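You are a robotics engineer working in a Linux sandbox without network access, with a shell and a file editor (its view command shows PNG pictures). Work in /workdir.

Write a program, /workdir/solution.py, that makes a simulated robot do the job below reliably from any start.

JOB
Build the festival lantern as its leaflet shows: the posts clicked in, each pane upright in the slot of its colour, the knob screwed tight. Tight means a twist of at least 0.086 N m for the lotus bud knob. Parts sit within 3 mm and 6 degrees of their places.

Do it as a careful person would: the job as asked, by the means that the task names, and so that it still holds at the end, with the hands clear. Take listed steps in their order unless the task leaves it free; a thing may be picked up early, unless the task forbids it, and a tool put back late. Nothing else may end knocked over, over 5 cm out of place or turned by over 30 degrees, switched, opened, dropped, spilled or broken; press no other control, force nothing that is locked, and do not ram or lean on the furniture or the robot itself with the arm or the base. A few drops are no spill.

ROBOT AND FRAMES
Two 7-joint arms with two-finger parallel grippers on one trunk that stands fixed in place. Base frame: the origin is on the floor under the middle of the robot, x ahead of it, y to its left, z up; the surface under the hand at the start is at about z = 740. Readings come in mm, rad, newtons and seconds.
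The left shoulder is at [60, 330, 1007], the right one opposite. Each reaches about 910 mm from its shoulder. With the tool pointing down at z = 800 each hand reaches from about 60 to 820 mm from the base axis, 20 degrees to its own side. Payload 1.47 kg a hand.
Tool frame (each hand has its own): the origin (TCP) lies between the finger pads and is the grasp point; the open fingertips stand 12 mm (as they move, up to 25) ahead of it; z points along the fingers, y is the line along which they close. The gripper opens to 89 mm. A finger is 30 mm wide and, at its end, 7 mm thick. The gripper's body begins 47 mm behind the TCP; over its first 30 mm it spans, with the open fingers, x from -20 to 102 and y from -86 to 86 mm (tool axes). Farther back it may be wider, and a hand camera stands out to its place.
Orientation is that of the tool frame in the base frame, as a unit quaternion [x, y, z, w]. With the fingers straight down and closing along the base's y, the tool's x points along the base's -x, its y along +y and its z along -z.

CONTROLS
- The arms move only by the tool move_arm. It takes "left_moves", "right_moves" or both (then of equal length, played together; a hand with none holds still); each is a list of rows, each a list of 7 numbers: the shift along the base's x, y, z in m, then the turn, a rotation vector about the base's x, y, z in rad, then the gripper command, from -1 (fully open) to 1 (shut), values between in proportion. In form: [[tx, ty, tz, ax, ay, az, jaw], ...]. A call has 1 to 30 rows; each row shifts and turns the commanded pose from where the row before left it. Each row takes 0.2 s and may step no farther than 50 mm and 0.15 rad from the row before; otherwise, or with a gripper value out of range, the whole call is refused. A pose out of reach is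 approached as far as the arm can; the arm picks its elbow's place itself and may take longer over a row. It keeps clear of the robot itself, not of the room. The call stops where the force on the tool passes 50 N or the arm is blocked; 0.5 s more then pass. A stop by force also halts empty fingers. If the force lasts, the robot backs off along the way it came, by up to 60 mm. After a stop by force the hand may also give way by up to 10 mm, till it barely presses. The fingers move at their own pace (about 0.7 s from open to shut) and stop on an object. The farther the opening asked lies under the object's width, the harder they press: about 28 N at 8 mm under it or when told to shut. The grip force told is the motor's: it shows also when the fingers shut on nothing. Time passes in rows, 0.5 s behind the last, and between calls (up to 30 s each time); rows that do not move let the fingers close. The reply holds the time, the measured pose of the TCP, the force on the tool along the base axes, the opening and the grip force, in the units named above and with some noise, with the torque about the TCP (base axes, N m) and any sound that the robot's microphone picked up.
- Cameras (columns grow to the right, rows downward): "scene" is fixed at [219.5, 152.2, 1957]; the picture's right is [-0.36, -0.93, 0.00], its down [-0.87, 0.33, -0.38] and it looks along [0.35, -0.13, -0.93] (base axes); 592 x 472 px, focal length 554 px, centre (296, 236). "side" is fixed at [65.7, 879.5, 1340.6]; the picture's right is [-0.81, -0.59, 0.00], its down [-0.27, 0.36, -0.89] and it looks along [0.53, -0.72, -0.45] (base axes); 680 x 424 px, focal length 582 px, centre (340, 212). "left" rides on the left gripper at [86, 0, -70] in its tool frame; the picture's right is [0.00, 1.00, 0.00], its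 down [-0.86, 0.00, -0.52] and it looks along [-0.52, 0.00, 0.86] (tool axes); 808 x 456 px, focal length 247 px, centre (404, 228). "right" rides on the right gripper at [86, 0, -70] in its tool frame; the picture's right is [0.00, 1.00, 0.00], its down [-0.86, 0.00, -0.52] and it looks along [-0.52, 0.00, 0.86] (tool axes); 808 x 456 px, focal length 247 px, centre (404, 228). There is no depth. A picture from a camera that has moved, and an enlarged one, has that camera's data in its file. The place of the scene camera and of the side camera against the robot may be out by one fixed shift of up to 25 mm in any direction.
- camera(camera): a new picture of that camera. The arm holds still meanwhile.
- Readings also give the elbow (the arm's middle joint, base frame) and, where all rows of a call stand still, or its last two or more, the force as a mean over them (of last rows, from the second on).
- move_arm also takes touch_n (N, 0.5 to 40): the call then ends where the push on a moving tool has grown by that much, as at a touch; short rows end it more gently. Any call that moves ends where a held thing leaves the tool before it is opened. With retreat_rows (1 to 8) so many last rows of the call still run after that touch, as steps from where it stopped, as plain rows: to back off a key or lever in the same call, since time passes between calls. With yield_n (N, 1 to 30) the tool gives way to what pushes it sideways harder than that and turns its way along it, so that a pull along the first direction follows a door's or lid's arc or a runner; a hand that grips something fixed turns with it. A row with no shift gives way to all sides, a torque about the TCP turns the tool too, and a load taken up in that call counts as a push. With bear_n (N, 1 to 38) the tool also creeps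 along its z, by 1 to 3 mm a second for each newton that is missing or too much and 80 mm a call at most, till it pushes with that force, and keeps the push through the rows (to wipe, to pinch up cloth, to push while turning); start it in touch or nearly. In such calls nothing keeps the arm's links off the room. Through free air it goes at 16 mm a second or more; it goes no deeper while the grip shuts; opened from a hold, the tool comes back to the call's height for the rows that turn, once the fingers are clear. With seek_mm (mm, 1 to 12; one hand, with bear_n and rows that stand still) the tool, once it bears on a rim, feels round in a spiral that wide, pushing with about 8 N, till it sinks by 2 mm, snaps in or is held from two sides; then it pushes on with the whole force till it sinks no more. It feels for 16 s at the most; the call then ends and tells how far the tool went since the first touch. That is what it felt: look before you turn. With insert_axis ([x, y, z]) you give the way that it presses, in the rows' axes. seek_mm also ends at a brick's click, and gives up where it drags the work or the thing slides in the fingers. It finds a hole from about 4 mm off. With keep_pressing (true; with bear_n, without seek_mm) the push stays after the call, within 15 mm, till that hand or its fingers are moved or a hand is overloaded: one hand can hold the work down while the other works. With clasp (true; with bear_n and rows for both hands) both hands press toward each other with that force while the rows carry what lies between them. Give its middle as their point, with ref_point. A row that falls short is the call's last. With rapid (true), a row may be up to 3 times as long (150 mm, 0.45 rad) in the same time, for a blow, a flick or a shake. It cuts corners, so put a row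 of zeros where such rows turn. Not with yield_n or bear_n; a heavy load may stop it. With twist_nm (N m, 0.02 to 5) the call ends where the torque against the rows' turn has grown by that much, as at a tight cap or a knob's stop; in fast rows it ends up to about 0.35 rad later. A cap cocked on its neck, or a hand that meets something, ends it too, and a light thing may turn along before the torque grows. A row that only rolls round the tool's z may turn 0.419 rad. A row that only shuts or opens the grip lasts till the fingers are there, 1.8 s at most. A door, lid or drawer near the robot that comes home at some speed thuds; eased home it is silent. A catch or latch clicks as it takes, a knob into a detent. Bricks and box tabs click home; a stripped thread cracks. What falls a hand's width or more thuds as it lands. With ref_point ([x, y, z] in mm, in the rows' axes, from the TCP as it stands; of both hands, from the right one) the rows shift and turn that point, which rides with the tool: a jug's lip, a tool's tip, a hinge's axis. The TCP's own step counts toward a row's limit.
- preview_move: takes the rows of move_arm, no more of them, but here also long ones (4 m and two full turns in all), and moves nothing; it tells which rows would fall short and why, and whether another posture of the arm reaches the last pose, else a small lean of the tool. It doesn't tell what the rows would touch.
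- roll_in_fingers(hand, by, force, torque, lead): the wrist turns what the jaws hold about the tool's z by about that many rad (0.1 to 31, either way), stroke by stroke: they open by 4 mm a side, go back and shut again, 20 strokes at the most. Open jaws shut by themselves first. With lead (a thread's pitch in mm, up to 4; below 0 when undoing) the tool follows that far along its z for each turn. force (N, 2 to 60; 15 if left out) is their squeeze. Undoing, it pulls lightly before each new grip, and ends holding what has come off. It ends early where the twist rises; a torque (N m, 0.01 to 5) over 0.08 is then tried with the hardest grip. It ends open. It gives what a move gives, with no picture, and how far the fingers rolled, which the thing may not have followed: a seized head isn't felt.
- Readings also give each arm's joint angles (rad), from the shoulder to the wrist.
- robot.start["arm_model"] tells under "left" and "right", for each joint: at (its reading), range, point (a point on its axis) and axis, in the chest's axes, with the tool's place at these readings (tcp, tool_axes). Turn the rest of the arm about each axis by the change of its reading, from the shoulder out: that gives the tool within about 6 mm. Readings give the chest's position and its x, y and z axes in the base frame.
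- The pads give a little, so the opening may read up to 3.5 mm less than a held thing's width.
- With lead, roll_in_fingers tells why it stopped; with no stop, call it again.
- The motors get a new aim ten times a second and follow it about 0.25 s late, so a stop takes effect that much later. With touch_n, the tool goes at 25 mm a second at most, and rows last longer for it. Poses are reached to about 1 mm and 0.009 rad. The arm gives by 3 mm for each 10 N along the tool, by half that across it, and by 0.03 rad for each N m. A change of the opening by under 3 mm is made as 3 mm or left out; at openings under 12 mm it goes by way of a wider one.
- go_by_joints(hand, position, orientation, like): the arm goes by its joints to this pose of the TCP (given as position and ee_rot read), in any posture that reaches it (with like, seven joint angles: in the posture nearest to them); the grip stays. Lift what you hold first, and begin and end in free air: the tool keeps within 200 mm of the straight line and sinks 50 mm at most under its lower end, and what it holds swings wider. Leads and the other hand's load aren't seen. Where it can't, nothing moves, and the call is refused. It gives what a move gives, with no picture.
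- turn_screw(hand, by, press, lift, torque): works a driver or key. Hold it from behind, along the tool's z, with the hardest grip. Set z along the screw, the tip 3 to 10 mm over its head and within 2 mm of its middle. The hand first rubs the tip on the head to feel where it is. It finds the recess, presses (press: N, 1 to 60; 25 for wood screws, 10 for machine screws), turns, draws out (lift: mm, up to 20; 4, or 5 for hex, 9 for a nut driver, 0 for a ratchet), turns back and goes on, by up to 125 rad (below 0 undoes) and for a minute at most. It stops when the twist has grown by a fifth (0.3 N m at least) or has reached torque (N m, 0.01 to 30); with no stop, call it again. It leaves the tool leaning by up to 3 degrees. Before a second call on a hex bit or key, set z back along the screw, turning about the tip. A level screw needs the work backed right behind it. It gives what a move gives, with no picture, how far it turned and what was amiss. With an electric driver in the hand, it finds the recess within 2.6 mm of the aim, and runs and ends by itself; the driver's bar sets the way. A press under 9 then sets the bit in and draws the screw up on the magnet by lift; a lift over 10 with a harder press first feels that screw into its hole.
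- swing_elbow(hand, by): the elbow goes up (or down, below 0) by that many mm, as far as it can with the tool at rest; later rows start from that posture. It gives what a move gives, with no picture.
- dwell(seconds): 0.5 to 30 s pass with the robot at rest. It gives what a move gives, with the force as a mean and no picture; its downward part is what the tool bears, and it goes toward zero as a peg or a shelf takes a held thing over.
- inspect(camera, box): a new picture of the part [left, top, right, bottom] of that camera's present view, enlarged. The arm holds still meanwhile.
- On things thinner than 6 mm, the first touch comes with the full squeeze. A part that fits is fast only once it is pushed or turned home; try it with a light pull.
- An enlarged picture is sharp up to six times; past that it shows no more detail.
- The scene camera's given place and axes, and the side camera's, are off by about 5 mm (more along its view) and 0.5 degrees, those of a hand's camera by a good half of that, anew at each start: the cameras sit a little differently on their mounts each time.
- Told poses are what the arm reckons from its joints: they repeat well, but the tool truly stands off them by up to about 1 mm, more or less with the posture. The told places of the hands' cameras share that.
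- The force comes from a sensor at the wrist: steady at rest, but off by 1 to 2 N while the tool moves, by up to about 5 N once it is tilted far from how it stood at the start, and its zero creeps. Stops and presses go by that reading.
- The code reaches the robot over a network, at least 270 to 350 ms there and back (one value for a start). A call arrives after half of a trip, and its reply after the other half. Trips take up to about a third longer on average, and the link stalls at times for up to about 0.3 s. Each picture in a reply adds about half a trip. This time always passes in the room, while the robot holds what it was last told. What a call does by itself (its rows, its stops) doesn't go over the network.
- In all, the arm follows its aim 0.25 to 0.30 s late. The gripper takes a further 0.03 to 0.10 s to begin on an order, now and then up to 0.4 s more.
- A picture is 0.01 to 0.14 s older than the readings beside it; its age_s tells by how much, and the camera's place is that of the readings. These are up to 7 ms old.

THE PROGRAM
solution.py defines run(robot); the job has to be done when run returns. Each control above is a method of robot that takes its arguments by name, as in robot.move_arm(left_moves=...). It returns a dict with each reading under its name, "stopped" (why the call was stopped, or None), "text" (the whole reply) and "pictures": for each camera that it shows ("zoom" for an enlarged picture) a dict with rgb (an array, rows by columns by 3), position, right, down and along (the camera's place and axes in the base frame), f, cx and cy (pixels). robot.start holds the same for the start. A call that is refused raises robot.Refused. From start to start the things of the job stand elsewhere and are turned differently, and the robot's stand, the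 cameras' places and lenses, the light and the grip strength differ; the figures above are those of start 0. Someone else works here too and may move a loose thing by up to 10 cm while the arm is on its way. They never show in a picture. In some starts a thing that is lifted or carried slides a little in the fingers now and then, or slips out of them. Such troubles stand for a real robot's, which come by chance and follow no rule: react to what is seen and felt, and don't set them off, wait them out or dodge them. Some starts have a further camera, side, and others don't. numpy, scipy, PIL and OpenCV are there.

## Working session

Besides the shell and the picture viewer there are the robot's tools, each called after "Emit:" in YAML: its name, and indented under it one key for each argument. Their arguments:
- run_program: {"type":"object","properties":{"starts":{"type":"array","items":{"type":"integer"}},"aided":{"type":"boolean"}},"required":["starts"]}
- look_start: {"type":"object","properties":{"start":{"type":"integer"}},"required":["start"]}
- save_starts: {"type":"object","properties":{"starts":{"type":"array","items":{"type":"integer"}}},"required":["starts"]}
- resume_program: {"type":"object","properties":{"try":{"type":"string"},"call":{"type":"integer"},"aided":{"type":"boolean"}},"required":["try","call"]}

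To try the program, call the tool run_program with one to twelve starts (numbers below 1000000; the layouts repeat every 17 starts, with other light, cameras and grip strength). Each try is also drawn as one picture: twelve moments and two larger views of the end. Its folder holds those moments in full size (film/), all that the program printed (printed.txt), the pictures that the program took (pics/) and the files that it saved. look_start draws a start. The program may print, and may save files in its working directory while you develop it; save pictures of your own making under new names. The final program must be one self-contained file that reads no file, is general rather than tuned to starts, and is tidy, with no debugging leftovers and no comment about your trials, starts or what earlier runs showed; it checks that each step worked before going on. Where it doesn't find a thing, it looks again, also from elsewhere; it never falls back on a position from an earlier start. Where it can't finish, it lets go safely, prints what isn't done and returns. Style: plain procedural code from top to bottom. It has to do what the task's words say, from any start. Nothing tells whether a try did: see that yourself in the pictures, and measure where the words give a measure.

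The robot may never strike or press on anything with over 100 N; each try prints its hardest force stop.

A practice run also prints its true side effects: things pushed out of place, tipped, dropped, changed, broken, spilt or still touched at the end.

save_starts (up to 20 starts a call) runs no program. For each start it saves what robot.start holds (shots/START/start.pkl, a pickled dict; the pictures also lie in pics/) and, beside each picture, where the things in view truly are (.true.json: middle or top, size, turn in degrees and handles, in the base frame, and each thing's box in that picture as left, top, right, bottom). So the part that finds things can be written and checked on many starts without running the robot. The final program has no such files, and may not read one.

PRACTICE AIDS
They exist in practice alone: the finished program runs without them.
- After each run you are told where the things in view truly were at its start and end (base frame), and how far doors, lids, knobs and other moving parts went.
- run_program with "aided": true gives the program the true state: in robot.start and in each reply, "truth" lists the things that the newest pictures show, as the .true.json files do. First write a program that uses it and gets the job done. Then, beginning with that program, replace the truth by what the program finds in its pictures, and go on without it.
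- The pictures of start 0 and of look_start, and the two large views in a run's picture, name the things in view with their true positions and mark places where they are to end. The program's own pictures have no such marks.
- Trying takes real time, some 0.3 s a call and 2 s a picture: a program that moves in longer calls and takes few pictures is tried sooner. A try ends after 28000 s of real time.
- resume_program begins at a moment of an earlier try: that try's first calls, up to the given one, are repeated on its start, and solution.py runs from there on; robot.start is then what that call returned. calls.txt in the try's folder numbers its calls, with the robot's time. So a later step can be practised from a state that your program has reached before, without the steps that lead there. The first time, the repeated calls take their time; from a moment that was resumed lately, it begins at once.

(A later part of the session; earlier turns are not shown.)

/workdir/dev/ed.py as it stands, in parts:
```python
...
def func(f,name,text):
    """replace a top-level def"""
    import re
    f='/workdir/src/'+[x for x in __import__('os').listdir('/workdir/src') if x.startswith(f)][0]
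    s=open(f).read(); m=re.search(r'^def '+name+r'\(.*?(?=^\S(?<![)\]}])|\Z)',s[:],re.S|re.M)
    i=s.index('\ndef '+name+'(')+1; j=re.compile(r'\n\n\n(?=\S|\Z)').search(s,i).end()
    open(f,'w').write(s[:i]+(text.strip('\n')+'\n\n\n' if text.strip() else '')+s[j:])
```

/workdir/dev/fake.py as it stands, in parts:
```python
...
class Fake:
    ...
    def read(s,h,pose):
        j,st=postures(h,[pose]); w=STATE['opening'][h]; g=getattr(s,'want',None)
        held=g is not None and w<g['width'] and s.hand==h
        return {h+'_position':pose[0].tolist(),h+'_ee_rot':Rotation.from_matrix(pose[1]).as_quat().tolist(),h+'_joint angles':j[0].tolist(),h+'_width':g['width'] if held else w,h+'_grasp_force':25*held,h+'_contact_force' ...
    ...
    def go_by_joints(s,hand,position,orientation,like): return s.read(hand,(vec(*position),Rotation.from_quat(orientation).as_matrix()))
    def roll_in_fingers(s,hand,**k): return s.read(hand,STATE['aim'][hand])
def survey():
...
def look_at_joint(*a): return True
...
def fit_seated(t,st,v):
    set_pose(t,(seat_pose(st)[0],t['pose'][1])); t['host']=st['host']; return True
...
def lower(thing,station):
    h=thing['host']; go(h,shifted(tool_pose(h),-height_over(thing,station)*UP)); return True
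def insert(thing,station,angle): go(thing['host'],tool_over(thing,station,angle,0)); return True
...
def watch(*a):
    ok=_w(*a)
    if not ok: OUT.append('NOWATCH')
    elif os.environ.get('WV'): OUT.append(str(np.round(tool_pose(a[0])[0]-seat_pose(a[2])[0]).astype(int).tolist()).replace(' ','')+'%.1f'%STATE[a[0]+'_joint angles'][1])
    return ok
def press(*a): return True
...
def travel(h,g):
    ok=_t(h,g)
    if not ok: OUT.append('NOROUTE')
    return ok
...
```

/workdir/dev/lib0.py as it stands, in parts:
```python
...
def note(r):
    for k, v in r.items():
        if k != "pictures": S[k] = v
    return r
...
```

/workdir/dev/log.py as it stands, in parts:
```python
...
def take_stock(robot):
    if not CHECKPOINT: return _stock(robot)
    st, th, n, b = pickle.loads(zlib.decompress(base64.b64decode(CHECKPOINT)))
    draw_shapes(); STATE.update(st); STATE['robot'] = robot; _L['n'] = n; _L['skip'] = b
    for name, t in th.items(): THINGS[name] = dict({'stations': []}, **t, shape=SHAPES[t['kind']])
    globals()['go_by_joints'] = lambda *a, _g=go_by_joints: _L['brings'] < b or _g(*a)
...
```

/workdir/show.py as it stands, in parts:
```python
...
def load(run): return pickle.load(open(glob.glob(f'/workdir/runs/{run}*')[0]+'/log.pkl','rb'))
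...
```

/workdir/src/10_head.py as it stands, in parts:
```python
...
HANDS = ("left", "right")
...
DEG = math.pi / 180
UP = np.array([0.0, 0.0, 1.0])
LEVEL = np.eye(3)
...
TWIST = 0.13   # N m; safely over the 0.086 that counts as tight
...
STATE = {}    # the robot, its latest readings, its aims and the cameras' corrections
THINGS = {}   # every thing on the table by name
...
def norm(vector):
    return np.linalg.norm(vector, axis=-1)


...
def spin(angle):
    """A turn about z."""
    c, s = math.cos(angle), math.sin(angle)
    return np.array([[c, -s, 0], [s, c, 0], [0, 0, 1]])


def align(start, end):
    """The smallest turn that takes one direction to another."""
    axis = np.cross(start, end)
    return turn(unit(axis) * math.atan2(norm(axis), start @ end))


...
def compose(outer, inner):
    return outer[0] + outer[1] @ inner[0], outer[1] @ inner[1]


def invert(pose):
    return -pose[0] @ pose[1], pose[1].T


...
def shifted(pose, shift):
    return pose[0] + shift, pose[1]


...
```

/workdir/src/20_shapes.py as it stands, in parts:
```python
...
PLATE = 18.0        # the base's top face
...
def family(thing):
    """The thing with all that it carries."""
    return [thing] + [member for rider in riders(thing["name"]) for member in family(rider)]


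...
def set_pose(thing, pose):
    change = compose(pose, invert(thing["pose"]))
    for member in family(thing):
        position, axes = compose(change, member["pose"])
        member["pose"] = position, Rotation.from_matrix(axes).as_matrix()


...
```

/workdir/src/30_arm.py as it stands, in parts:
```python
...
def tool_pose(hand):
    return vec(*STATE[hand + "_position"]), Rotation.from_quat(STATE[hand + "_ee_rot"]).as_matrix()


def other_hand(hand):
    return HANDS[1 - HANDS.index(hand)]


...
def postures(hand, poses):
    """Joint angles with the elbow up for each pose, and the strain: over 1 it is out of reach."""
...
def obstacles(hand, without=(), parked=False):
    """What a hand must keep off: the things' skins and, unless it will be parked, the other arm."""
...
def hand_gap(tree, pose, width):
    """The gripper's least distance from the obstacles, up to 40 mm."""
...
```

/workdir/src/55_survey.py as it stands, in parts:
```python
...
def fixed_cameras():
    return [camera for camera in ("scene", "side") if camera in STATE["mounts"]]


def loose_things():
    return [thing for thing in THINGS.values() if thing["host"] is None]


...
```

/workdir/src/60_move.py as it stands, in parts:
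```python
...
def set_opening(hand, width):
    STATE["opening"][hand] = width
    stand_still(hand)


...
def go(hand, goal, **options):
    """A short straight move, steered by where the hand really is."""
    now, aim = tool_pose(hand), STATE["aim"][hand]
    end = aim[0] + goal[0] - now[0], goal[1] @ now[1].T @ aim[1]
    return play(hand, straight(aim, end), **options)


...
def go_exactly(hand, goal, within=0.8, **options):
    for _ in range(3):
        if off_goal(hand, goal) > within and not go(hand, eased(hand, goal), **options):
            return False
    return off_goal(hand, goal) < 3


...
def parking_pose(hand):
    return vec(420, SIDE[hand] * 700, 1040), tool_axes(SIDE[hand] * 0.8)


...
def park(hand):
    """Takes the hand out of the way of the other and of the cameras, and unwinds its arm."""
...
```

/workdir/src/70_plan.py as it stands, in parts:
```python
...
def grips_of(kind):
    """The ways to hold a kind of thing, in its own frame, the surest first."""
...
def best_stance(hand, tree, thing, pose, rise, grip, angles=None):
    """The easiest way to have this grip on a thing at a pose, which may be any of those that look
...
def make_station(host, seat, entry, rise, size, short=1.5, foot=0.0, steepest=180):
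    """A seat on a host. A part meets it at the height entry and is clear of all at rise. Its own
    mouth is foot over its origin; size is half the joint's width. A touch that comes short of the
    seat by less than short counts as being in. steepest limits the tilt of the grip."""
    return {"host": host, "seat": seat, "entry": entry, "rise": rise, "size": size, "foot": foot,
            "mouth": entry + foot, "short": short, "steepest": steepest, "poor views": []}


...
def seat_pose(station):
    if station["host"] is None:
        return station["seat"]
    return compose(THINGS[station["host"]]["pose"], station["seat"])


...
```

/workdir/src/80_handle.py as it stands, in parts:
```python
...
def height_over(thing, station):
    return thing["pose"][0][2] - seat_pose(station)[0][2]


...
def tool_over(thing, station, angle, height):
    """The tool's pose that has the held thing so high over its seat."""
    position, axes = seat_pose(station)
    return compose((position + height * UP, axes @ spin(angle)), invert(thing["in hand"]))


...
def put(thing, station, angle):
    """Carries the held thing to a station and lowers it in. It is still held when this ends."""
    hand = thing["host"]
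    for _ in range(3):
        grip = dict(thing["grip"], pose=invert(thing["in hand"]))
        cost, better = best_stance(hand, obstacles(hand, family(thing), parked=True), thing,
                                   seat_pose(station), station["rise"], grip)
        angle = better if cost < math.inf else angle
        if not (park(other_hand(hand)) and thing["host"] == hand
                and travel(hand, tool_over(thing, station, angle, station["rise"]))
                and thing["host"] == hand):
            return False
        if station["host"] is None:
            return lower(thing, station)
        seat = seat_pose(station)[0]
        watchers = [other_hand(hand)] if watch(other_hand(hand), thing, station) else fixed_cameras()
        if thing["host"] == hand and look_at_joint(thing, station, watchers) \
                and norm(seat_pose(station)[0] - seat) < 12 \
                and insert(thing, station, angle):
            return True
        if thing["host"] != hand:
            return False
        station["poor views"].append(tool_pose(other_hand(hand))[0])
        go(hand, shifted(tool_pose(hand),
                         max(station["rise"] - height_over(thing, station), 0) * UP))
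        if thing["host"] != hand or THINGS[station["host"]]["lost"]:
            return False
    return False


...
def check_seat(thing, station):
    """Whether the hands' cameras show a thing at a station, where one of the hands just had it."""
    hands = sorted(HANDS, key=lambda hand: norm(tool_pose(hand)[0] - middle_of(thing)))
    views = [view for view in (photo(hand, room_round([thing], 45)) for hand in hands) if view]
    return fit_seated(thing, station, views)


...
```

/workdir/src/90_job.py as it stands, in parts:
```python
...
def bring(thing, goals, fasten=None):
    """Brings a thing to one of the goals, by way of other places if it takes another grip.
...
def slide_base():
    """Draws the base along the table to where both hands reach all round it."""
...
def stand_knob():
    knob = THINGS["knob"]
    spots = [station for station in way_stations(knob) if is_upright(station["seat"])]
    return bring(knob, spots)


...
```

```bash
cd /workdir && cat dev/log.py mk.sh build.sh lg.sh dev/fake.py dev/off.py dev/ed.py dev/peek.py
```

```text
# ======== dev tail: logging, overlays, checkpoints
import pickle, zlib, base64, time as _time, traceback, os
np.set_printoptions(suppress=True, precision=1, linewidth=200)
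_L = {'f': None, 'd': 0, 'n': 0, 'pic': 0, 'truth': {}, 'brings': 0, 'skip': 0}
CHECKPOINT = globals().get('CHECKPOINT')
def log(*a):
    _L['f'].write(' ' * _L['d'] + ' '.join(str(x) for x in a) + '\n'); _L['f'].flush()
def _nm(x):
    if isinstance(x, dict):
        if 'name' in x: return x['name']
        if 'camera' in x: return 'view:' + x['camera']
        if 'tilt' in x: return f"grip{x['tilt']}/{x['width']}"
        if 'host' in x: return f"@{x['host']}"
        return '{}'
    if isinstance(x, tuple) and len(x) == 2 and isinstance(x[1], np.ndarray) and x[1].shape == (3, 3): return str(x[0])
    if isinstance(x, (list, tuple)): return '[' + ' '.join(_nm(y) for y in x[:6]) + ']'
    if isinstance(x, float): return f'{x:.2f}'
    if callable(x): return x.__name__
    return str(x)[:40]
class Logged:
    def __init__(s, r): s.r = r; s.start = r.start; s.Refused = r.Refused
    def __getattr__(s, name):
        def call(**k):
            try: rep = getattr(s.r, name)(**k)
            except s.r.Refused as e:
                log('REFUSED', name, e); raise
            _L['n'] += 1
            for t in rep.get('truth') or []: _L['truth'][t['name'] + (str(np.round(np.array(t['centre'][:2]) / 25)) if 'post' in t['name'] else '')] = t
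            if name in ('camera', 'inspect'):
                STATE['truth'] = rep.get('truth'); return rep
            h = k.get('hand') or ('left' if 'left_moves' in k else 'right')
            opt = {a: b for a, b in k.items() if not a.endswith('_moves') and a not in ('hand', 'like', 'position', 'orientation')}
            extra = [l for l in rep['text'].split('\n') if not l.startswith(('left_', 'right_', 'time', 'chest', 'truth', 'left joints', 'right joints'))]
            log(f"#{_L['n']} t{rep['time']:.0f} {name if name != 'move_arm' else ''} {h[0]}{len(k.get(h + '_moves', []))}", opt or '', np.array(rep[h + '_position']), 'F', np.array(rep[h + '_contact_force']), 'T', (np.array(rep[h + '_torque']) * 1000).round().astype(int), 'w', rep[h + '_width'], rep[h + '_grasp_force'], rep['stopped'] or '', ' | '.join(extra)[:700])
            return rep
        return call
def _trace(name):
    f = globals()[name]
    def g(*a, **k):
        log('>', name, *[_nm(x) for x in a]); _L['d'] += 1; t0 = _time.process_time()
        try: r = f(*a, **k)
        finally: _L['d'] -= 1
        dt = _time.process_time() - t0
        log('<', name, _nm(r), f'({dt:.0f}s)' if dt > 2 else ''); return r
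    g.__name__ = name; globals()[name] = g
def _overlay(view, things):
    im = np.clip(view['rgb'][:, :, ::-1], 0, 255).astype(np.uint8).copy()
    P, n = edges_in_sight(view, things, 500)
    for q in project(view, P): cv2.circle(im, tuple((q * 8).round().astype(int).tolist()), 6, (255, 255, 0), -1, cv2.LINE_AA, 3)
    return im
def _pose(t):
    p, a = t['pose']; return f"{t['name']} {p} yaw {heading(a[:, 0]) / DEG:.1f} z {a[:2, 2] / DEG}"
_fit = fit
_photo = photo
def photo(*a):
    v = _photo(*a)
    if v: v['call'] = _L['n']
    return v
def _snap(views, extra):
    st = {k: v for k, v in STATE.items() if k not in ('robot', 'first views', 'truth')}
    th = {n: {k: v for k, v in t.items() if k != 'shape'} for n, t in THINGS.items()}
    vs = [{k: x for k, x in v.items() if k not in ('rgb', 'maps')} for v in views]
    with open('snaps.bin', 'ab') as f: pickle.dump((_L['pic'] + 1, zlib.compress(pickle.dumps((st, th, vs, extra)))), f)
def fit(views, free, *a, **k):
    if _L.get('mute'): return _fit(views, free, *a, **k)
    _snap(views, ([(t['name'], p, w) for t, p, w in free], a))
    before = [t['pose'] for t, _, _ in free]; r = _fit(views, free, *a, **k); ids = []
    for v in views:
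        _L['pic'] += 1; ids.append(_L['pic'])
        if v['camera'] in HANDS or _L.get('all'):
            im = _overlay(v, [m for t, _, _ in free for m in family(t)]); cv2.putText(im, f"{_L['pic']} {v['camera']} #{_L['n']}", (5, 20), 0, .7, (0, 255, 255), 2)
            cv2.imwrite(f"f{_L['pic']:04d}.jpg", im, [1, 88])
    for (t, _, _), b in list(zip(free, before))[:2]:
        e = evidence([t], views)
        log('fit', ids, views[0]['camera'], _pose(t), 'moved', t['pose'][0] - b[0], f'{norm(turn_of(t["pose"][1] @ b[1].T)) / DEG:.1f}deg ev {e[0]:.2f} {e[1]:.2f} {e[2]}')
    return r
_sight = sight_base
def sight_base(c):
    _L['mute'] = 1; r = _sight(c); _L['mute'] = 0
    for v, seen, w in r: log('sight', c, _pose({'name': 'base', 'pose': compose(v['told'], seen)}))
    return r
_solve = solve_mounts
def solve_mounts(s):
    r = _solve(s); log('solved', _pose(THINGS['base']))
    for v, seen, w in s: log('  resid', v['camera'], _pose({'name': '', 'pose': compose(compose(v['told'], STATE['mounts'][v['camera']]), seen)}))
    return r
def _save(tag):
    st = {k: v for k, v in STATE.items() if k not in ('robot', 'first views', 'truth')}
    st['first views'] = {c: dict(v, rgb=np.zeros(v['rgb'].shape, np.uint8), maps={}) for c, v in STATE['first views'].items()}
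    th = {n: {k: v for k, v in t.items() if k != 'shape'} for n, t in THINGS.items()}
    open(f"ck{_L['n']}.bin", 'wb').write(zlib.compress(pickle.dumps((st, th, _L['n'], _L['brings'])), 9)); log('CHECKPOINT', _L['n'], tag)
def _step(name):
    f = globals()[name]
    def g(*a, **k):
        if _L['d']: return f(*a, **k)
        if _L['brings'] < _L['skip']:
            _L['brings'] += 1; return True
        _save(name + ' ' + ' '.join(_nm(x) for x in a[:1])); _L['brings'] += 1
        if _L['brings'] > globals().get('STOP_AFTER', 99): raise SystemExit
        t0 = STATE['time']; n0 = _L['n']; r = f(*a, **k)
        print(name if name != 'bring' else '', *[_nm(x) for x in a[:1]], 'ok' if r else 'FAILED', f"#{n0}-{_L['n']} {STATE['time'] - t0:.0f}s", end='; '); return r
    globals()[name] = g
for _n in 'survey find_lost calibrate read_colours bring slide_base stand_knob plan_move plan_slide take grasp look_at find_again find travel put look_at_joint watch insert enter straighten put_back lower press screw release stand_free set_panes_upright fit_seated find_seated let_go check_seat take_hold look_over_panes'.split() + globals().get('MORE', []):
    if _n in globals(): _trace(_n)
for _n in ('survey', 'set_panes_upright', 'bring', 'slide_base', 'stand_knob', 'set_pane'): _step(_n)
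_run = run; _stock = take_stock
def take_stock(robot):
    if not CHECKPOINT: return _stock(robot)
    st, th, n, b = pickle.loads(zlib.decompress(base64.b64decode(CHECKPOINT)))
    draw_shapes(); STATE.update(st); STATE['robot'] = robot; _L['n'] = n; _L['skip'] = b
    for name, t in th.items(): THINGS[name] = dict({'stations': []}, **t, shape=SHAPES[t['kind']])
    globals()['go_by_joints'] = lambda *a, _g=go_by_joints: _L['brings'] < b or _g(*a)
def run(robot):
    _L['f'] = open('log.txt', 'w'); t0 = _time.process_time()
    try: _run(Logged(robot))
    except SystemExit: pass
    except Exception: print(traceback.format_exc()[-900:]); log(traceback.format_exc())
    for t in THINGS.values(): log('END', _pose(t), t['host'], t['lost'], t['colour'])
    for c, m in STATE['mounts'].items(): log('mount', c, m[0], turn_of(m[1]) / DEG)
    print(f"cpu {_time.process_time() - t0:.0f}s calls {_L['n']} time {STATE['time']:.0f}")
#!/bin/bash
# mk.sh [RUN CALL] : dev build with logging; with RUN CALL embeds that checkpoint. env STOP=n stops before the n+1th step
cd /workdir; : > /tmp/ck.py
if [ -n "$1" ]; then echo "CHECKPOINT='$(base64 -w0 $(ls -d runs/$1*)/ck$2.bin)'" > /tmp/ck.py; fi
[ -n "$STOP" ] && echo "STOP_AFTER=$STOP" >> /tmp/ck.py
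./build.sh /tmp/ck.py dev/log.py $EXTRA
#!/bin/bash
# build.sh [dev file...]: solution.py = src + dev tails
cd /workdir; cat src/*.py "$@" > solution.py; python3 -m py_compile solution.py
#!/bin/bash
# lg.sh RUN FROM TO : compact log between call numbers
awk -v a=$2 -v b=$3 'match($0,/#[0-9]+ t/){n=substr($0,RSTART+1,RLENGTH-3)+0} n>b{exit} n>=a' /workdir/runs/$1*/log.txt | grep -v "travel\|fit \[[0-9]*\] scene\|^ *[<>] find_lost\|^ *> \(find_again\|let_go\|plan_move\|take\|look_at\)\|^ *< \(find_again\|let_go\) True" | sed 's/stopped in row \([0-9]*\)[^:]*: \(.\{30\}\).*/STOP\1 \2/; s/{.touch_n.: \([0-9]*\)}/T\1/; s/^ *//; s/  */ /g; s/\[ /[/g' | cut -c1-${W:-125}
# kinematic dry run with perfect sight: tests planning and routes only
exec(open('/workdir/dev/off.py').read())
KN={0:(404,46),1:(769,64),2:(503,155),3:(787,76),4:(498,35),5:(740,246),6:(761,66),7:(495,305),8:(521,356),9:(503,175),10:(731,213),11:(435,167),12:(513,253),13:(493,366),14:(760,120),15:(398,99),16:(432,358)}
LF={0:(807,307),1:(942,194),2:(835,289),3:(923,257),4:(952,304),5:(967,237),6:(961,314),7:(933,261),8:(914,358),9:(890,289),10:(935,335),11:(928,360),12:(951,296),13:(944,306),14:(919,258),15:(838,362),16:(936,328)}
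class Fake:
    Refused=ValueError
    def __init__(s,d): s.start=d; s.t=0; s.worst=0
    def read(s,h,pose):
        j,st=postures(h,[pose]); w=STATE['opening'][h]; g=getattr(s,'want',None)
        held=g is not None and w<g['width'] and s.hand==h
        return {h+'_position':pose[0].tolist(),h+'_ee_rot':Rotation.from_matrix(pose[1]).as_quat().tolist(),h+'_joint angles':j[0].tolist(),h+'_width':g['width'] if held else w,h+'_grasp_force':25*held,h+'_contact_force':[0,0,0],'stopped':None,'text':'snap twist'}
    def move_arm(s,**k):
        h='left' if 'left_moves' in k else 'right'; rows=np.array(k[h+'_moves']); s.t+=.2*len(rows)+.85
        assert norm(rows[:,:3]).max()<.05 and norm(rows[:,3:6]).max()<.15,(norm(rows[:,:3]).max(),norm(rows[:,3:6]).max())
        return s.read(h,STATE['aim'][h])
    def go_by_joints(s,hand,position,orientation,like): return s.read(hand,(vec(*position),Rotation.from_quat(orientation).as_matrix()))
    def roll_in_fingers(s,hand,**k): return s.read(hand,STATE['aim'][hand])
def survey():
    list_things(); T=truth(S); g=np.random.default_rng(SEED); J=lambda: g.uniform(-JIT,JIT,2)
    N={'lantern base':'base','lantern lamp':'lamp','shadow drum':'drum','top frame':'frame','lantern roof':'roof'}
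    P=pickle.load(open('data/layouts.pkl','rb'))[S]
    for k,(x,y,a) in P.items(): set_pose(THINGS[k],(vec(x,y,TABLE),spin(a*DEG)))
    r=resting_poses('knob')[0]; place_middle(THINGS['knob'],(r[0],spin(g.uniform(0,6.28))@r[1]),KN[S]); place_middle(THINGS['leaflet'],(vec(0,0,TABLE),LEVEL),LF[S])
    for t in THINGS.values(): t['lost']=False
    ps=sorted(of_kind('pane'),key=lambda p:p['pose'][0][0])
    for p,c in zip(ps,'green orange red blue purple yellow'.split()): p['colour']=c
    STATE['slots']=dict(zip(PANE_ORDER,SLOTS[::-1])); return True
def refresh(*a): pass
def look_at(*a): return True
def look_at_joint(*a): return True
def photo(*a): return None
def look_over_panes(): return True
def stand_free(*a): pass
def fit_seated(t,st,v):
    set_pose(t,(seat_pose(st)[0],t['pose'][1])); t['host']=st['host']; return True
def screw(*a): return True
def lower(thing,station):
    h=thing['host']; go(h,shifted(tool_pose(h),-height_over(thing,station)*UP)); return True
def insert(thing,station,angle): go(thing['host'],tool_over(thing,station,angle,0)); return True
_w=watch
def watch(*a):
    ok=_w(*a)
    if not ok: OUT.append('NOWATCH')
    elif os.environ.get('WV'): OUT.append(str(np.round(tool_pose(a[0])[0]-seat_pose(a[2])[0]).astype(int).tolist()).replace(' ','')+'%.1f'%STATE[a[0]+'_joint angles'][1])
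    return ok
def press(*a): return True
_g=grasp
def grasp(thing,hand,grip,angle):
    STATE['robot'].want=grip; STATE['robot'].hand=hand; ok=_g(thing,hand,grip,angle)
    OUT.append(f"{thing['name'].replace(' ','')[:5] if thing['kind'] not in('post','pane') else thing['kind'][:2]}{hand[0].upper()}{grip['tilt']}{'e' if grip['width']==59 else ''}{'' if ok else '!'}"); return ok
_t=travel
def travel(h,g):
    ok=_t(h,g)
    if not ok: OUT.append('NOROUTE')
    return ok
JIT=0;SEED=0
if __name__=='__main__':
  for S in eval(sys.argv[1]):
    SEED=S+100*int(sys.argv[2]); OUT=[]; t0=time.time(); R=Fake(pickle.load(open(f'shots/{S}/start.pkl','rb'))); take_stock(R)
    for h in HANDS: go_by_joints(h,parking_pose(h))
    u=build(); print(S,f'{time.time()-t0:.0f}s sim{R.t:.0f}',u or 'OK',THINGS['base']['pose'][0][:2].round(),' '.join(OUT),flush=True)
# offline helpers
import glob,pickle,sys,time,json,os
sys.path.insert(0,'/workdir'); os.chdir('/workdir')
exec(''.join(open(f).read() for f in sorted(glob.glob('/workdir/src/*.py'))))
from mont import mont
from tr import truth
np.set_printoptions(suppress=True,precision=2,linewidth=170)
draw_shapes()
def init(d):
    STATE.clear(); THINGS.clear(); STATE.update({k:v for k,v in d.items() if k!='pictures'})
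    read_arm_model(d)
    STATE['gains']={}; STATE['mounts']={c:ORIGIN for c in d['pictures']}
    STATE['first views']={c:make_view(c,p) for c,p in d['pictures'].items()}
def overlay(view,things,k=1):
    im=np.clip(view['rgb'][:,:,::-1],0,255).astype(np.uint8).copy()
    if k!=1: im=cv2.resize(im,None,fx=k,fy=k,interpolation=cv2.INTER_CUBIC)
    if not things: return im
    P,n=edges_in_sight(view,things,3000)
    for q in (project(view,P)+.5)*k-.5: cv2.circle(im,tuple((q*8).round().astype(int).tolist()),5,(255,255,0),-1,cv2.LINE_AA,3)
    return im
class Still:
    """a robot that stands parked; zooms are cut from saved tiles"""
    def __init__(s,d):
        s.start=d; s.d=d
        for t in d['tiles']: t['rgb']=cv2.imdecode(t['rgb'],1)
    def camera(s,camera): return {'pictures':{camera:s.d['pictures'][camera]}}
    def inspect(s,camera,box):
        p=dict(s.d['pictures'][camera]); H,W=p['rgb'].shape[:2]; k=min(W/(box[2]-box[0]),H/(box[3]-box[1]))
        z=dict(p,f=p['f']*k,cx=(p['cx']-box[0])*k,cy=(p['cy']-box[1])*k); size=(round((box[2]-box[0])*k),round((box[3]-box[1])*k)); out=np.zeros((size[1],size[0],3),np.uint8)
        for t in [p]+(s.d['tiles'] if camera=='scene' else []):
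            a=z['f']/t['f']; M=np.array([[a,0,z['cx']-.5-a*(t['cx']-.5)],[0,a,z['cy']-.5-a*(t['cy']-.5)]])
            cv2.warpAffine(t['rgb'],M,size,out,cv2.INTER_LINEAR,cv2.BORDER_TRANSPARENT)
        z['rgb']=out; return {'pictures':{'zoom':z}}
import zlib
def snap(run,fid):
    """state just before fit number fid of a run -> views, free, args"""
    d=glob.glob(f'/workdir/runs/{run}*')[0]; f=open(d+'/snaps.bin','rb')
    while True:
        k,b=pickle.load(f)
        if k>fid: break
        last=b
        if k==fid: break
    st,th,vs,(free,a)=pickle.loads(zlib.decompress(last)); STATE.clear(); STATE.update(st); THINGS.clear()
    for n,t in th.items(): THINGS[n]=dict(t,shape=SHAPES[t['kind']])
    for v in vs:
        js=[(abs(int(os.path.basename(j).split('_')[0])-v['call']*1.03),j) for j in glob.glob(d+'/pics/*.json') if (lambda c:abs(c['f']-v['f'])<.06 and norm(vec(*c['position'])-v['told'][0])<.11 and abs(c['cx']-.5-v['centre'][0])<.11)(json.load(open(j)))]
        p=min(js)[1][:-4]+'png'; v['rgb']=cv2.imread(p)[:,:,::-1].astype(np.float32)*STATE['gains'].get(v['camera'],1); v['maps']={}
    return vs,[(THINGS[n],p,w) for n,p,w in free],a
def sub(f,a,b,n=1):
    f='/workdir/src/'+[x for x in __import__('os').listdir('/workdir/src') if x.startswith(f)][0] if '/' not in f else f
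    s=open(f).read(); assert a in s,(f,a); assert n!=1 or s.count(a)==1,('many',f,a); open(f,'w').write(s.replace(a,b))
def func(f,name,text):
    """replace a top-level def"""
    import re
    f='/workdir/src/'+[x for x in __import__('os').listdir('/workdir/src') if x.startswith(f)][0]
    s=open(f).read(); m=re.search(r'^def '+name+r'\(.*?(?=^\S(?<![)\]}])|\Z)',s[:],re.S|re.M)
    i=s.index('\ndef '+name+'(')+1; j=re.compile(r'\n\n\n(?=\S|\Z)').search(s,i).end()
    open(f,'w').write(s[:i]+(text.strip('\n')+'\n\n\n' if text.strip() else '')+s[j:])

# ======== dev: truth of base and panes after every move (aided runs)
_play0 = Logged.__getattr__
def _peek(s):
    base = THINGS.get('base')
    if not base or not any(p['host'] == 'base' for p in of_kind('pane')): return
    seen = {}
    for c in fixed_cameras():
        rep = s.r.camera(camera=c); _L['n'] += 1
        for t in rep.get('truth') or []: seen[t['name']] = t
        if sum('pane' in n for n in seen) == 6: break
    b = next((t for n, t in seen.items() if 'base' in n), None)
    mid = np.array(b['centre'][:2]) if b else base['pose'][0][:2]
    row = []
    for n, t in sorted(seen.items()):
        if 'pane' in n and norm(np.array(t['centre'][:2]) - mid) < 90 and t['centre'][2] < 821:
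            row.append(f"{n.split()[0]}:{t['tilt']}/{norm(np.array(t['centre'][:2]) - mid):.0f}")
    line = f"base {b and b['centre'][:2]} {b and b['yaw']} " + ' '.join(row)
    if line != _L.get('peek'): log('PEEK', line)
    _L['peek'] = line
def _getattr(s, name):
    call = _play0(s, name)
    def g(**k):
        rep = call(**k)
        if name in ('move_arm', 'roll_in_fingers', 'go_by_joints'): _peek(s)
        return rep
    return g
Logged.__getattr__ = _getattr
```

```bash
cd /workdir && cat > /tmp/e.py <<'EOF'
exec(open('/workdir/dev/ed.py').read())
func('80','put','''
def join(thing, station, angle, watchers):
    """Measures the held thing over its seat and lowers it in. The knob goes only a little way
    down its stud, so it is looked at once more."""
    hand, seat = thing["host"], seat_pose(station)[0]
    if not (look_at_joint(thing, station, watchers) and norm(seat_pose(station)[0] - seat) < 12
            and insert(thing, station, angle)):
        return False
    return thing["kind"] != "knob" or (look_at_joint(thing, station, watchers)
                                       and height_over(thing, station) < station["short"])


def put(thing, station, angle):
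    """Carries the held thing to a station and lowers it in. It is still held when this ends."""
    hand = thing["host"]
    for _ in range(3):
        grip = dict(thing["grip"], pose=invert(thing["in hand"]))
        cost, better = best_stance(hand, obstacles(hand, family(thing), parked=True), thing,
                                   seat_pose(station), station["rise"], grip)
        angle = better if cost < math.inf else angle
        if not (park(other_hand(hand)) and thing["host"] == hand
                and travel(hand, tool_over(thing, station, angle, station["rise"]))
                and thing["host"] == hand):
            return False
        if station["host"] is None:
            return lower(thing, station)
        watcher = other_hand(hand)
        watchers = [watcher] if watch(watcher, thing, station) else fixed_cameras()
        if thing["host"] == hand and join(thing, station, angle, watchers):
            return True
        if thing["host"] != hand:
            return False
        station["poor views"].append(tool_pose(watcher)[0])
        go(hand, shifted(tool_pose(hand),
                         max(station["rise"] - height_over(thing, station), 0) * UP))
        if thing["host"] != hand or THINGS[station["host"]]["lost"]:
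            return False
    return False
'''.replace('    hand, seat = thing["host"], seat_pose(station)[0]','    seat = seat_pose(station)[0]'))
func('80','screw','''
def roll(hand, knob, by):
    """Rolls the knob along its thread by so many rad, or till it resists; then True."""
    note(STATE["robot"].roll_in_fingers(hand=hand, by=by, force=15, torque=TWIST if by > 0 else 1,
                                        lead=math.copysign(1, by)))
    STATE["aim"][hand] = tool_pose(hand)
    return "torque asked" in str(STATE["stopped"])


def screw(knob, station):
    """Turns the held knob down its thread till it is tight on the roof. After a short first
    stroke the hand lets go and sets itself true to the knob."""
    hand = knob["host"]
    by, over_knob = 0.8, tool_pose(hand)[0][2] - knob["pose"][0][2]
    for _ in range(9):
        tight = roll(hand, knob, by) and by > 0
        set_opening(hand, knob["grip"]["opening"])
        if not check_seat(knob, station):
            return False
        if tight and height_over(knob, station) < 2:
            return True
        by, axes = -min(by / 2, 7) if tight else 20, tool_pose(hand)[1]
        go_exactly(hand, (knob["pose"][0] + over_knob * UP, align(axes[:, 2], -UP) @ axes),
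                   touch_n=5)
    return False
''')
EOF
python3 /tmp/e.py && ./build.sh; timeout 550 python3 dev/fake.py '[0,3]' 1
```

```text
numpy/_core/fromnumeric.py:3860: RuntimeWarning: Mean of empty slice.
  return _methods._mean(a, axis=axis, dtype=dtype,
numpy/_core/_methods.py:144: RuntimeWarning: invalid value encountered in scalar divide
  ret = ret.dtype.type(ret / rcount)
Traceback (most recent call last):
  File "/workdir/dev/fake.py", line 61, in <module>
    u=build(); print(S,f'{time.time()-t0:.0f}s sim{R.t:.0f}',u or 'OK',THINGS['base']['pose'][0][:2].round(),' '.join(OUT),flush=True)
  File "<string>", line 2630, in build
  File "<string>", line 2536, in bring
  File "<string>", line 1520, in find_missing
  File "<string>", line 1492, in find_fallen
  File "<string>", line 1415, in likely_poses
ValueError: cannot reshape array of size 1 into shape (69,69,50)
```

```bash
cd /workdir && cat src/30_arm.py; grep -n "^def \|^[A-Z_]* = " src/20_shapes.py src/40_vision.py | cut -c1-150
```

```text
# ---------------------------------------------------------------- the arms' reach and bulk

def tool_pose(hand):
    return vec(*STATE[hand + "_position"]), Rotation.from_quat(STATE[hand + "_ee_rot"]).as_matrix()


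def other_hand(hand):
    return HANDS[1 - HANDS.index(hand)]


def shoulder(hand):
    return STATE["model"][hand]["point"][0]


def read_arm_model(start):
    """Brings the arms' joints from the chest's axes into the base frame."""
    chest = vec(*start["chest position"]), np.array(start["chest axes"], float).T
    STATE["model"] = {}
    for hand in HANDS:
        told = {key: np.array(value, float) for key, value in start["arm_model"][hand].items()}
        STATE["model"][hand] = {
            "at": told["at"], "range": told["range"], "point": carry(chest, told["point"]),
            "axis": unit(told["axis"] @ chest[1].T),
            "tool": compose(chest, (told["tcp"], told["tool_axes"].T))}


def arm_links(hand, joints):
    """For rows of joint angles: the joints' points and axes, the tool's position and axes."""
    model = STATE["model"][hand]
    shift, axes = np.zeros((len(joints), 3)), np.tile(LEVEL, (len(joints), 1, 1))
    points, directions = [], []
    for point, axis, angle in zip(model["point"], model["axis"], (joints - model["at"]).T):
        points.append(shift + axes @ point)
        directions.append(axes @ axis)
        axes = axes @ turn(np.outer(angle, axis))
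        shift = points[-1] - axes @ point
    return (np.stack(points, 1), np.stack(directions, 1),
            shift + axes @ model["tool"][0], axes @ model["tool"][1])


def split_axes(hand, pose):
    """The arm's bearing, the tool's lean as seen along that bearing, and its roll."""
    bearing = heading(pose[0] - 247 * pose[1][:, 2] - shoulder(hand))
    axes = spin(-bearing) @ pose[1]
    lean = align(-UP, axes[:, 2])
    return bearing, turn_of(lean), heading(lean.T @ axes[:, 0])


def postures(hand, poses):
    """Joint angles with the elbow up for each pose, and the strain: over 1 it is out of reach."""
    model, side = STATE["model"][hand], SIDE[hand]
    positions, axes = np.array([p[0] for p in poses]), np.array([p[1] for p in poses])
    rest = []
    for pose in poses:
        bearing, lean, roll = split_axes(hand, pose)
        rest.append([-side * bearing, 0.5, 0, 1.6, 0, max(1.1 + lean[1], 0.3), side * roll])
    joints = np.array(rest)
    for _ in range(16):
        points, directions, position, now = arm_links(hand, joints)
        error = np.c_[(positions - position) / 300, turn_of(axes @ now.transpose(0, 2, 1))]
        jacobian = np.concatenate([np.cross(directions, position[:, None] - points) / 300,
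                                   directions], 2) * vec(1, 1, 0.4, 1, 1, 1, 1)[:, None]
        step = jacobian @ np.linalg.solve(jacobian.transpose(0, 2, 1) @ jacobian
                                          + 0.001 * np.eye(6), error[..., None])
        step = step[..., 0] * vec(1, 1, 0.4, 1, 1, 1, 1)
        joints += step / np.maximum(np.abs(step).max(1, keepdims=True) / 0.4, 1)
        joints[:, 3] = np.maximum(joints[:, 3], 0.45)
    room = np.minimum(joints - model["range"][:, 0], model["range"][:, 1] - joints).min(1)
    stretch = norm(points[:, 4] - points[:, 0])
    strain = np.max([(stretch - 546) / 100, (330 - stretch) / 100, (0.75 - room) / 0.55], 0)
    return joints, np.maximum(strain, 0) + 2 * (norm(error) > 0.006)


def arm_balls(hand, joints):
    """For rows of joint angles: the middles and radii of balls that cover forearm and wrist."""
    points, directions, position, axes = arm_links(hand, joints)
    elbow, wrist, outward = points[:, 3], points[:, 4], SIDE[hand] * directions[:, 5]
    middles = [elbow + t * (wrist - elbow) for t in np.linspace(0, 1, 7)]
    middles += [wrist + 62 * outward, wrist + 50 * outward + 0.2 * (elbow - wrist)]
    middles += [position - back * axes[:, :, 2] for back in (160, 200, 240, 275)]
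    return np.stack(middles, 1), vec(62, 56, 52, 50, 48, 48, 48, 42, 42, 44, 45, 46, 46)


def fingertip(width):
    """How far the fingers' ends stand ahead of the TCP at this opening."""
    return math.sqrt(55 ** 2 - (width / 2 - 9) ** 2) - 30


def hand_boxes(width):
    """The lowest and highest corners of boxes in the tool frame that cover the gripper: four for
    the fingers' ends, four for their links, then the palm, the body and the camera."""
    half, tip, boxes = width / 2, fingertip(width), []
    for thick, low, high in ((8, tip - 18, tip), (14, tip - 38, tip - 18),
                             (27, tip - 55, tip - 38), (53 - 0.12 * width, -80, tip - 55)):
        boxes.append([-15, half, low, 15, half + thick, high])
        boxes.append([-15, -half - thick, low, 15, -half, high])
    boxes += [[-22, -38, -80, 22, 38, -47], [-33, -42, -150, 33, 42, -77],
              [-58, -22, -122, -30, 22, -79], [20, -9, -135, 85, 9, -88],
              [76, -17, -102, 112, 17, -61]]
    return np.array(boxes, float).reshape(-1, 2, 3)


def gripper_skin(hand):
    """Points all over a gripper as it stands."""
    clouds = []
    for low, high in hand_boxes(STATE[hand + "_width"]):
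        points = grid(*[np.linspace(a, b, int((b - a) / 9) + 2) for a, b in zip(low, high)])
        clouds.append(points[((points == low) | (points == high)).any(1)])
    return carry(tool_pose(hand), np.vstack(clouds))


def obstacles(hand, without=(), parked=False):
    """What a hand must keep off: the things' skins and, unless it will be parked, the other arm."""
    clouds, other = [skin_of(known_things(without))], other_hand(hand)
    if not parked:
        middles, radii = arm_balls(other, np.array([STATE[other + "_joint angles"]]))
        around = unit(grid(*[(-1, -0.3, 0.3, 1)] * 3))
        clouds += [middle + (radius + 15) * around for middle, radius in zip(middles[0], radii)]
        clouds.append(gripper_skin(other))
    return cKDTree(np.vstack(clouds))


def hand_gap(tree, pose, width):
    """The gripper's least distance from the obstacles, up to 40 mm."""
    near = tree.query_ball_point(carry(pose, vec(25, 0, -55)), 150)
    if not near:
        return 40.0
    points = carry(invert(pose), tree.data[near]).astype(np.float32)
    gap = 40.0
    for low, high in hand_boxes(width).astype(np.float32):
        outside = np.maximum(np.maximum(low - points, points - high), 0)
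        gap = min(gap, math.sqrt(np.einsum("ij,ij->i", outside, outside).min()))
    return gap


def table_gaps(pose, width):
    """The heights over the table of the fingers' ends and of the rest of the gripper."""
    up = pose[1][2]
    lowest = pose[0][2] - TABLE + (hand_boxes(width) * up).min(1).sum(1)
    return lowest[:4].min(), lowest[4:].min()


def arm_gaps(tree, hand, joints):
    """For rows of joint angles: the arm's least distance from the obstacles and the table."""
    middles, radii = arm_balls(hand, joints)
    distance = np.minimum(tree.query(middles, distance_upper_bound=150)[0], middles[..., 2] - TABLE)
    return (distance - radii).min(1)


def load_gap(tree, points):
    return min(tree.query(points, distance_upper_bound=40)[0].min(), 40.0)


src/20_shapes.py:4:COLOURS = {
src/20_shapes.py:14:COLOUR_NAMES = list(COLOURS) + ["dyed"]
src/20_shapes.py:15:PLATE = 18.0        # the base's top face
src/20_shapes.py:16:POST_RING = 80.0    # the posts' distance from the middle
src/20_shapes.py:17:SLOT_RING = 69.3    # the slots' distance from the middle
src/20_shapes.py:18:SHAPES = {}
src/20_shapes.py:21:def new_shape(kind, fold):
src/20_shapes.py:27:def ring_of(radius, z, count=6, at=(0, 0), first=0.0):
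src/20_shapes.py:32:def add_solid(shape, corners, colour):
src/20_shapes.py:45:def add_line(shape, start, end):
src/20_shapes.py:51:def add_ring(shape, radius, z, at=(0, 0)):
src/20_shapes.py:57:def add_prism(shape, top, bottom, colour, sides=None):
src/20_shapes.py:67:def add_box(shape, xs, ys, zs, colour, angle=0.0, sides=None):
src/20_shapes.py:73:def add_round(shape, profile, colour, at=(0, 0), rings=()):
src/20_shapes.py:88:def draw_base():
src/20_shapes.py:101:def draw_small_parts():
src/20_shapes.py:126:def draw_top():
src/20_shapes.py:147:def draw_holders():
src/20_shapes.py:157:def draw_shapes():
src/20_shapes.py:182:def add_thing(name, kind, pose=ORIGIN, host=None, colour=None):
src/20_shapes.py:190:def riders(name):
src/20_shapes.py:194:def family(thing):
src/20_shapes.py:199:def firm_family(thing):
src/20_shapes.py:204:def root_of(thing):
src/20_shapes.py:209:def set_pose(thing, pose):
src/20_shapes.py:216:def known_things(without=()):
src/20_shapes.py:221:def of_kind(kind):
src/20_shapes.py:225:def middle_of(thing):
src/20_shapes.py:229:def skin_of(things):
src/20_shapes.py:234:def is_upright(pose):
src/40_vision.py:3:def camera_pose(picture):
src/40_vision.py:8:def make_view(camera, picture):
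src/40_vision.py:23:def robot_in_view(camera):
src/40_vision.py:38:def eye_of(view):
src/40_vision.py:42:def project(view, points):
src/40_vision.py:47:def pixel_size(view, points):
src/40_vision.py:51:def sample(image, pixels):
src/40_vision.py:59:def photo(camera, points=None):
src/40_vision.py:75:def lens_of(camera):
src/40_vision.py:83:def lens_at(view, tool):
src/40_vision.py:90:def room_round(things, margin):
src/40_vision.py:98:def behind(solids, pose, points, eye):
src/40_vision.py:109:def passes_balls(balls, points, eye):
src/40_vision.py:118:def in_picture(view, points):
src/40_vision.py:124:def in_sight(view, points, things):
src/40_vision.py:139:def with_others(view, things):
src/40_vision.py:144:def outline(thing, eye):
src/40_vision.py:160:def edges_in_sight(view, things, most):
src/40_vision.py:172:def dots_in_sight(view, things, most):
src/40_vision.py:190:def across_edges(view, normals):
src/40_vision.py:197:def chroma(rgb):
src/40_vision.py:202:def colour_distance(tints, name):
src/40_vision.py:210:def likeness(tints, name):
src/40_vision.py:219:def shrunk(image, factor):
src/40_vision.py:224:def scaled_map(view, name, shrink):
src/40_vision.py:240:def sample_map(view, name, shrink, pixels):
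src/40_vision.py:244:def edge_offsets(view, points, normals, reach):
src/40_vision.py:268:def evidence(things, views):
src/40_vision.py:286:def pivot_of(thing):
src/40_vision.py:293:def surround(view, things, margin):
src/40_vision.py:305:def sweep(thing, view, shifts, turns, step, most_dots, most_edges=0):
src/40_vision.py:329:def search(thing, views, reach, swing):
src/40_vision.py:352:def freedom(shifts, turns, axes=LEVEL):
src/40_vision.py:360:def fit(views, free, reaches=(2.5, 1.5, 1.0, 0.7, 0.7)):
src/40_vision.py:405:def resting(thing, reach=6.0):
```

```bash
cd /workdir && python3 - <<'EOF'
s=open('dev/fake.py').read()
s=s.replace("def press(*a): return True","""def press(*a): return True
def find_missing():
    l=[t['name'] for t in THINGS.values() if t['lost']]
    if l: OUT.append('LOST'+str(l)); return False
    return True
def check_seat(t,st): return fit_seated(t,st,None)""")
s=s.replace("""        j,st=postures(h,[pose]); w=STATE['opening'][h]; g=getattr(s,'want',None)
        held=g is not None and w<g['width'] and s.hand==h""","""        j,st=postures(h,[pose]); w=STATE['opening'][h]; g=s.want.get(h)
        held=g is not None and w<g['width']""").replace("s.t=0; s.worst=0","s.t=0; s.want={}").replace("STATE['robot'].want=grip; STATE['robot'].hand=hand;","STATE['robot'].want[hand]=grip;")
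s=s.replace("set_pose(t,(seat_pose(st)[0],t['pose'][1])); t['host']=st['host']; return True","set_pose(t,(seat_pose(st)[0],t['pose'][1])); t.update(host=st['host'],station=st,lost=False); return True")
open('dev/fake.py','w').write(s)
EOF
timeout 550 python3 dev/fake.py '[0,3]' 1; sed -n 1,20p src/20_shapes.py; sed -n 157,237p src/20_shapes.py
```

```text
0 12s sim232 the posts [665. -49.] knobR-75 knobR-30 lampL45 drumR50 poL45 poR-120 poL-120 poR-120 poL-120 LOST['post 2']
3 12s sim189 the posts [620. -61.] knobL-30 lampR35 drumR35 poL45 poR-120 poL-120 NOROUTE poR0! NOROUTE poR0! LOST['post 2']
# ---------------------------------------------------------------- the shapes of the things

# Each colour is a stretch of log(red / green), log(green / blue), from dull to strong.
COLOURS = {
    "lacquer": (0.38, 0.03, 1.1, 0.2), "silk": (0.22, 0.7, 0.33, 1.35),
    "bamboo": (0.17, 0.5, 0.33, 0.8), "gold": (0.22, 0.85, 0.45, 1.45),
    "flame": (0.3, 0.8, 0.55, 1.3), "pink": (0.5, -0.25, 0.85, -0.4),
    "white": (0.02, 0.04, 0.11, 0.2), "orange": (0.5, 0.7, 0.72, 0.95),
    "blue": (-0.3, -0.3, -0.5, -0.45), "green": (-0.35, 0.55, -0.65, 0.85),
    "yellow": (0.12, 0.9, 0.22, 1.35), "red": (0.85, 0.1, 1.25, 0.25),
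    "purple": (0.3, -0.45, 0.5, -0.7), "wood": (0.22, 0.28, 0.3, 0.42),
    "paper": (0.11, 0.22, 0.15, 0.29),
}
COLOUR_NAMES = list(COLOURS) + ["dyed"]
PLATE = 18.0        # the base's top face
POST_RING = 80.0    # the posts' distance from the middle
SLOT_RING = 69.3    # the slots' distance from the middle
SHAPES = {}


def draw_shapes():
    """Draws every shape and packs it into arrays."""
    draw_base()
    draw_small_parts()
    draw_top()
    draw_holders()
    for shape in SHAPES.values():
        most = max(len(planes) for planes in shape["solids"])
        solids = np.array([np.resize(planes, (most, 4)) for planes in shape["solids"]])
        dots = np.vstack(shape["dots"])
        cells = np.c_[dots[:, :3] / 3, dots[:, 3:6]].round()
        dots = dots[np.unique(cells, axis=0, return_index=True)[1]]
        for planes in solids:
            dots = dots[((dots[:, :3] + dots[:, 3:6]) @ planes[:, :3].T + planes[:, 3]).max(1) > 0]
        spacing = max(3, np.ptp(dots[:, :3], axis=0).max() / 50)
        skin = dots[np.unique((dots[:, :3] / spacing).round(), axis=0, return_index=True)[1], :3]
        middle = (skin.min(0) + skin.max(0)) / 2
        shape.update(solids=solids, dots=np.random.default_rng(0).permutation(dots), skin=skin,
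                     edges=np.vstack(shape["edges"]), rods=np.reshape(shape["rods"], (-1, 5)),
                     middle=middle, radius=norm(skin - middle).max() + 2,
                     reaches=[norm(np.cross(skin - middle, axis)).max() for axis in LEVEL])


# ---------------------------------------------------------------- the things

def add_thing(name, kind, pose=ORIGIN, host=None, colour=None):
    """A thing counts as lost till it is seen. Its host is the thing or hand that carries it."""
    THINGS[name] = {"name": name, "kind": kind, "shape": SHAPES[kind], "pose": pose,
                    "host": host, "colour": colour, "lost": True, "failures": [],
                    "station": None, "stations": []}
    return THINGS[name]


def riders(name):
    return [thing for thing in THINGS.values() if thing["host"] == name]


def family(thing):
    """The thing with all that it carries."""
    return [thing] + [member for rider in riders(thing["name"]) for member in family(rider)]


def firm_family(thing):
    """The same without the panes that it carries, for they may tip at any time."""
    return [member for member in family(thing) if member is thing or member["kind"] != "pane"]


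def root_of(thing):
    """The thing on the table that carries this one, or the thing itself."""
    return thing if thing["host"] not in THINGS else root_of(THINGS[thing["host"]])


def set_pose(thing, pose):
    change = compose(pose, invert(thing["pose"]))
    for member in family(thing):
        position, axes = compose(change, member["pose"])
        member["pose"] = position, Rotation.from_matrix(axes).as_matrix()


def known_things(without=()):
    names = [thing["name"] for thing in without]
    return [thing for thing in THINGS.values() if not thing["lost"] and thing["name"] not in names]


def of_kind(kind):
    return [thing for thing in THINGS.values() if thing["kind"] == kind]


def middle_of(thing):
    return carry(thing["pose"], thing["shape"]["middle"])


def skin_of(things):
    return np.vstack([carry(thing["pose"], thing["shape"]["skin"]) for thing in things]
                     + [np.zeros((0, 3))])


def is_upright(pose):
    return pose[1][2, 2] > 0.9
```

```bash
cd /workdir && cat > /tmp/d.py <<'EOF'
__name__='x'
exec(open('/workdir/dev/fake.py').read())
S=0;SEED=100;OUT=[];R=Fake(pickle.load(open(f'shots/{S}/start.pkl','rb'))); take_stock(R)
for h in HANDS: go_by_joints(h,parking_pose(h))
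survey()
b=THINGS['base']
print(b['pose'][0], [ (t['name'],t['pose'][0].round()) for t in loose_things()])
stand_knob()
print(bring(THINGS["lamp"], [make_station("base", (PLATE * UP, LEVEL), 7.6, 26, 28)]))
print(bring(THINGS["drum"], [make_station("lamp", (38 * UP, LEVEL), 18, 72, 32, 2.5, foot=38)]))
print([(t['name'],t['host'],t['pose'][0].round()) for t in family(b)])
_p=plan_slide
def plan_slide(t,s):
    r=_p(t,s); print('slide',s,r[0],r[1] and r[1]['tilt']); return r
print(slide_base(),OUT)
EOF
python3 /tmp/d.py
```

```text
[665. -49. 740.] [('leaflet', array([727., 307., 740.])), ('base', array([665., -49., 740.])), ('roof', array([ 574., -524.,  740.])), ('frame', array([579., 365., 740.])), ('rack', array([ 713., -236.,  740.])), ('block', array([641., 163., 740.])), ('drum', array([849., -13., 740.])), ('lamp', array([ 495., -113.,  740.])), ('knob', array([394.,  62., 752.]))]
True
True
[('base', None, array([665., -49., 740.])), ('lamp', 'base', array([665., -49., 758.])), ('drum', 'lamp', array([665., -49., 796.]))]
slide [500. -10. 740.] None None
False ['knobR-75', 'knobR-30', 'lampL45', 'drumR50']
```

```bash
cd /workdir && cat >> /tmp/d.py <<'EOF'
for hand in HANDS:
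    whole=obstacles(hand,parked=True)
    for g in grips_of('base'):
        row=[]
        for a in np.arange(6)*60*DEG:
            tool=compose((b['pose'][0],b['pose'][1]@spin(a)),g['pose'])
            row.append((round(best_stance(hand,whole,b,b['pose'],0,g,[a])[0],1), round(hand_gap(whole,tool,g['opening']),1), round(hand_gap(whole,tool,g['width']),1)))
        print(hand,g['tilt'],row)
EOF
python3 /tmp/d.py | tail -10 | sed 's/np.float64//g'
```

```text
left 0 [(inf, 0.0, 0.0), (inf, 0.0, 0.0), (inf, 0.0, 0.0), (inf, 0.0, 0.0), (inf, 0.0, 0.0), (inf, 0.0, 0.0)]
left 30 [(inf, 0.0, 0.0), (inf, 0.0, 0.0), (inf, 0.0, 0.0), (inf, 0.0, 0.0), (inf, 0.0, 0.0), (inf, 0.0, 0.0)]
left -30 [(inf, 0.0, 0.0), (inf, 0.0, 0.0), (inf, 0.0, 0.0), (inf, 0.0, 0.0), (inf, 0.0, 0.0), (inf, 0.0, 0.0)]
left 45 [(inf, 3.2, 0.0), (inf, 0.0, 0.0), (inf, 3.3, 0.0), (inf, 2.2, 0.0), (inf, 3.1, 0.0), (inf, 3.2, 0.0)]
left -45 [(inf, 3.3, 0.0), (inf, 0.0, 0.0), (inf, 3.2, 0.0), (inf, 3.2, 0.0), (inf, 3.1, 0.0), (inf, 0.0, 0.0)]
right 0 [(inf, 0.0, 0.0), (inf, 0.0, 0.0), (inf, 0.0, 0.0), (inf, 0.0, 0.0), (inf, 0.0, 0.0), (inf, 0.0, 0.0)]
right 30 [(inf, 0.0, 0.0), (inf, 0.0, 0.0), (inf, 0.0, 0.0), (inf, 0.0, 0.0), (inf, 0.0, 0.0), (inf, 0.0, 0.0)]
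right -30 [(inf, 0.0, 0.0), (inf, 0.0, 0.0), (inf, 0.0, 0.0), (inf, 0.0, 0.0), (inf, 0.0, 0.0), (inf, 0.0, 0.0)]
right 45 [(inf, 3.2, 0.0), (inf, 0.0, 0.0), (inf, 3.3, 0.0), (inf, 2.2, 0.0), (inf, 3.1, 0.0), (inf, 3.2, 0.0)]
right -45 [(inf, 3.3, 0.0), (inf, 0.0, 0.0), (inf, 3.2, 0.0), (inf, 3.2, 0.0), (inf, 3.1, 0.0), (inf, 0.0, 0.0)]
```

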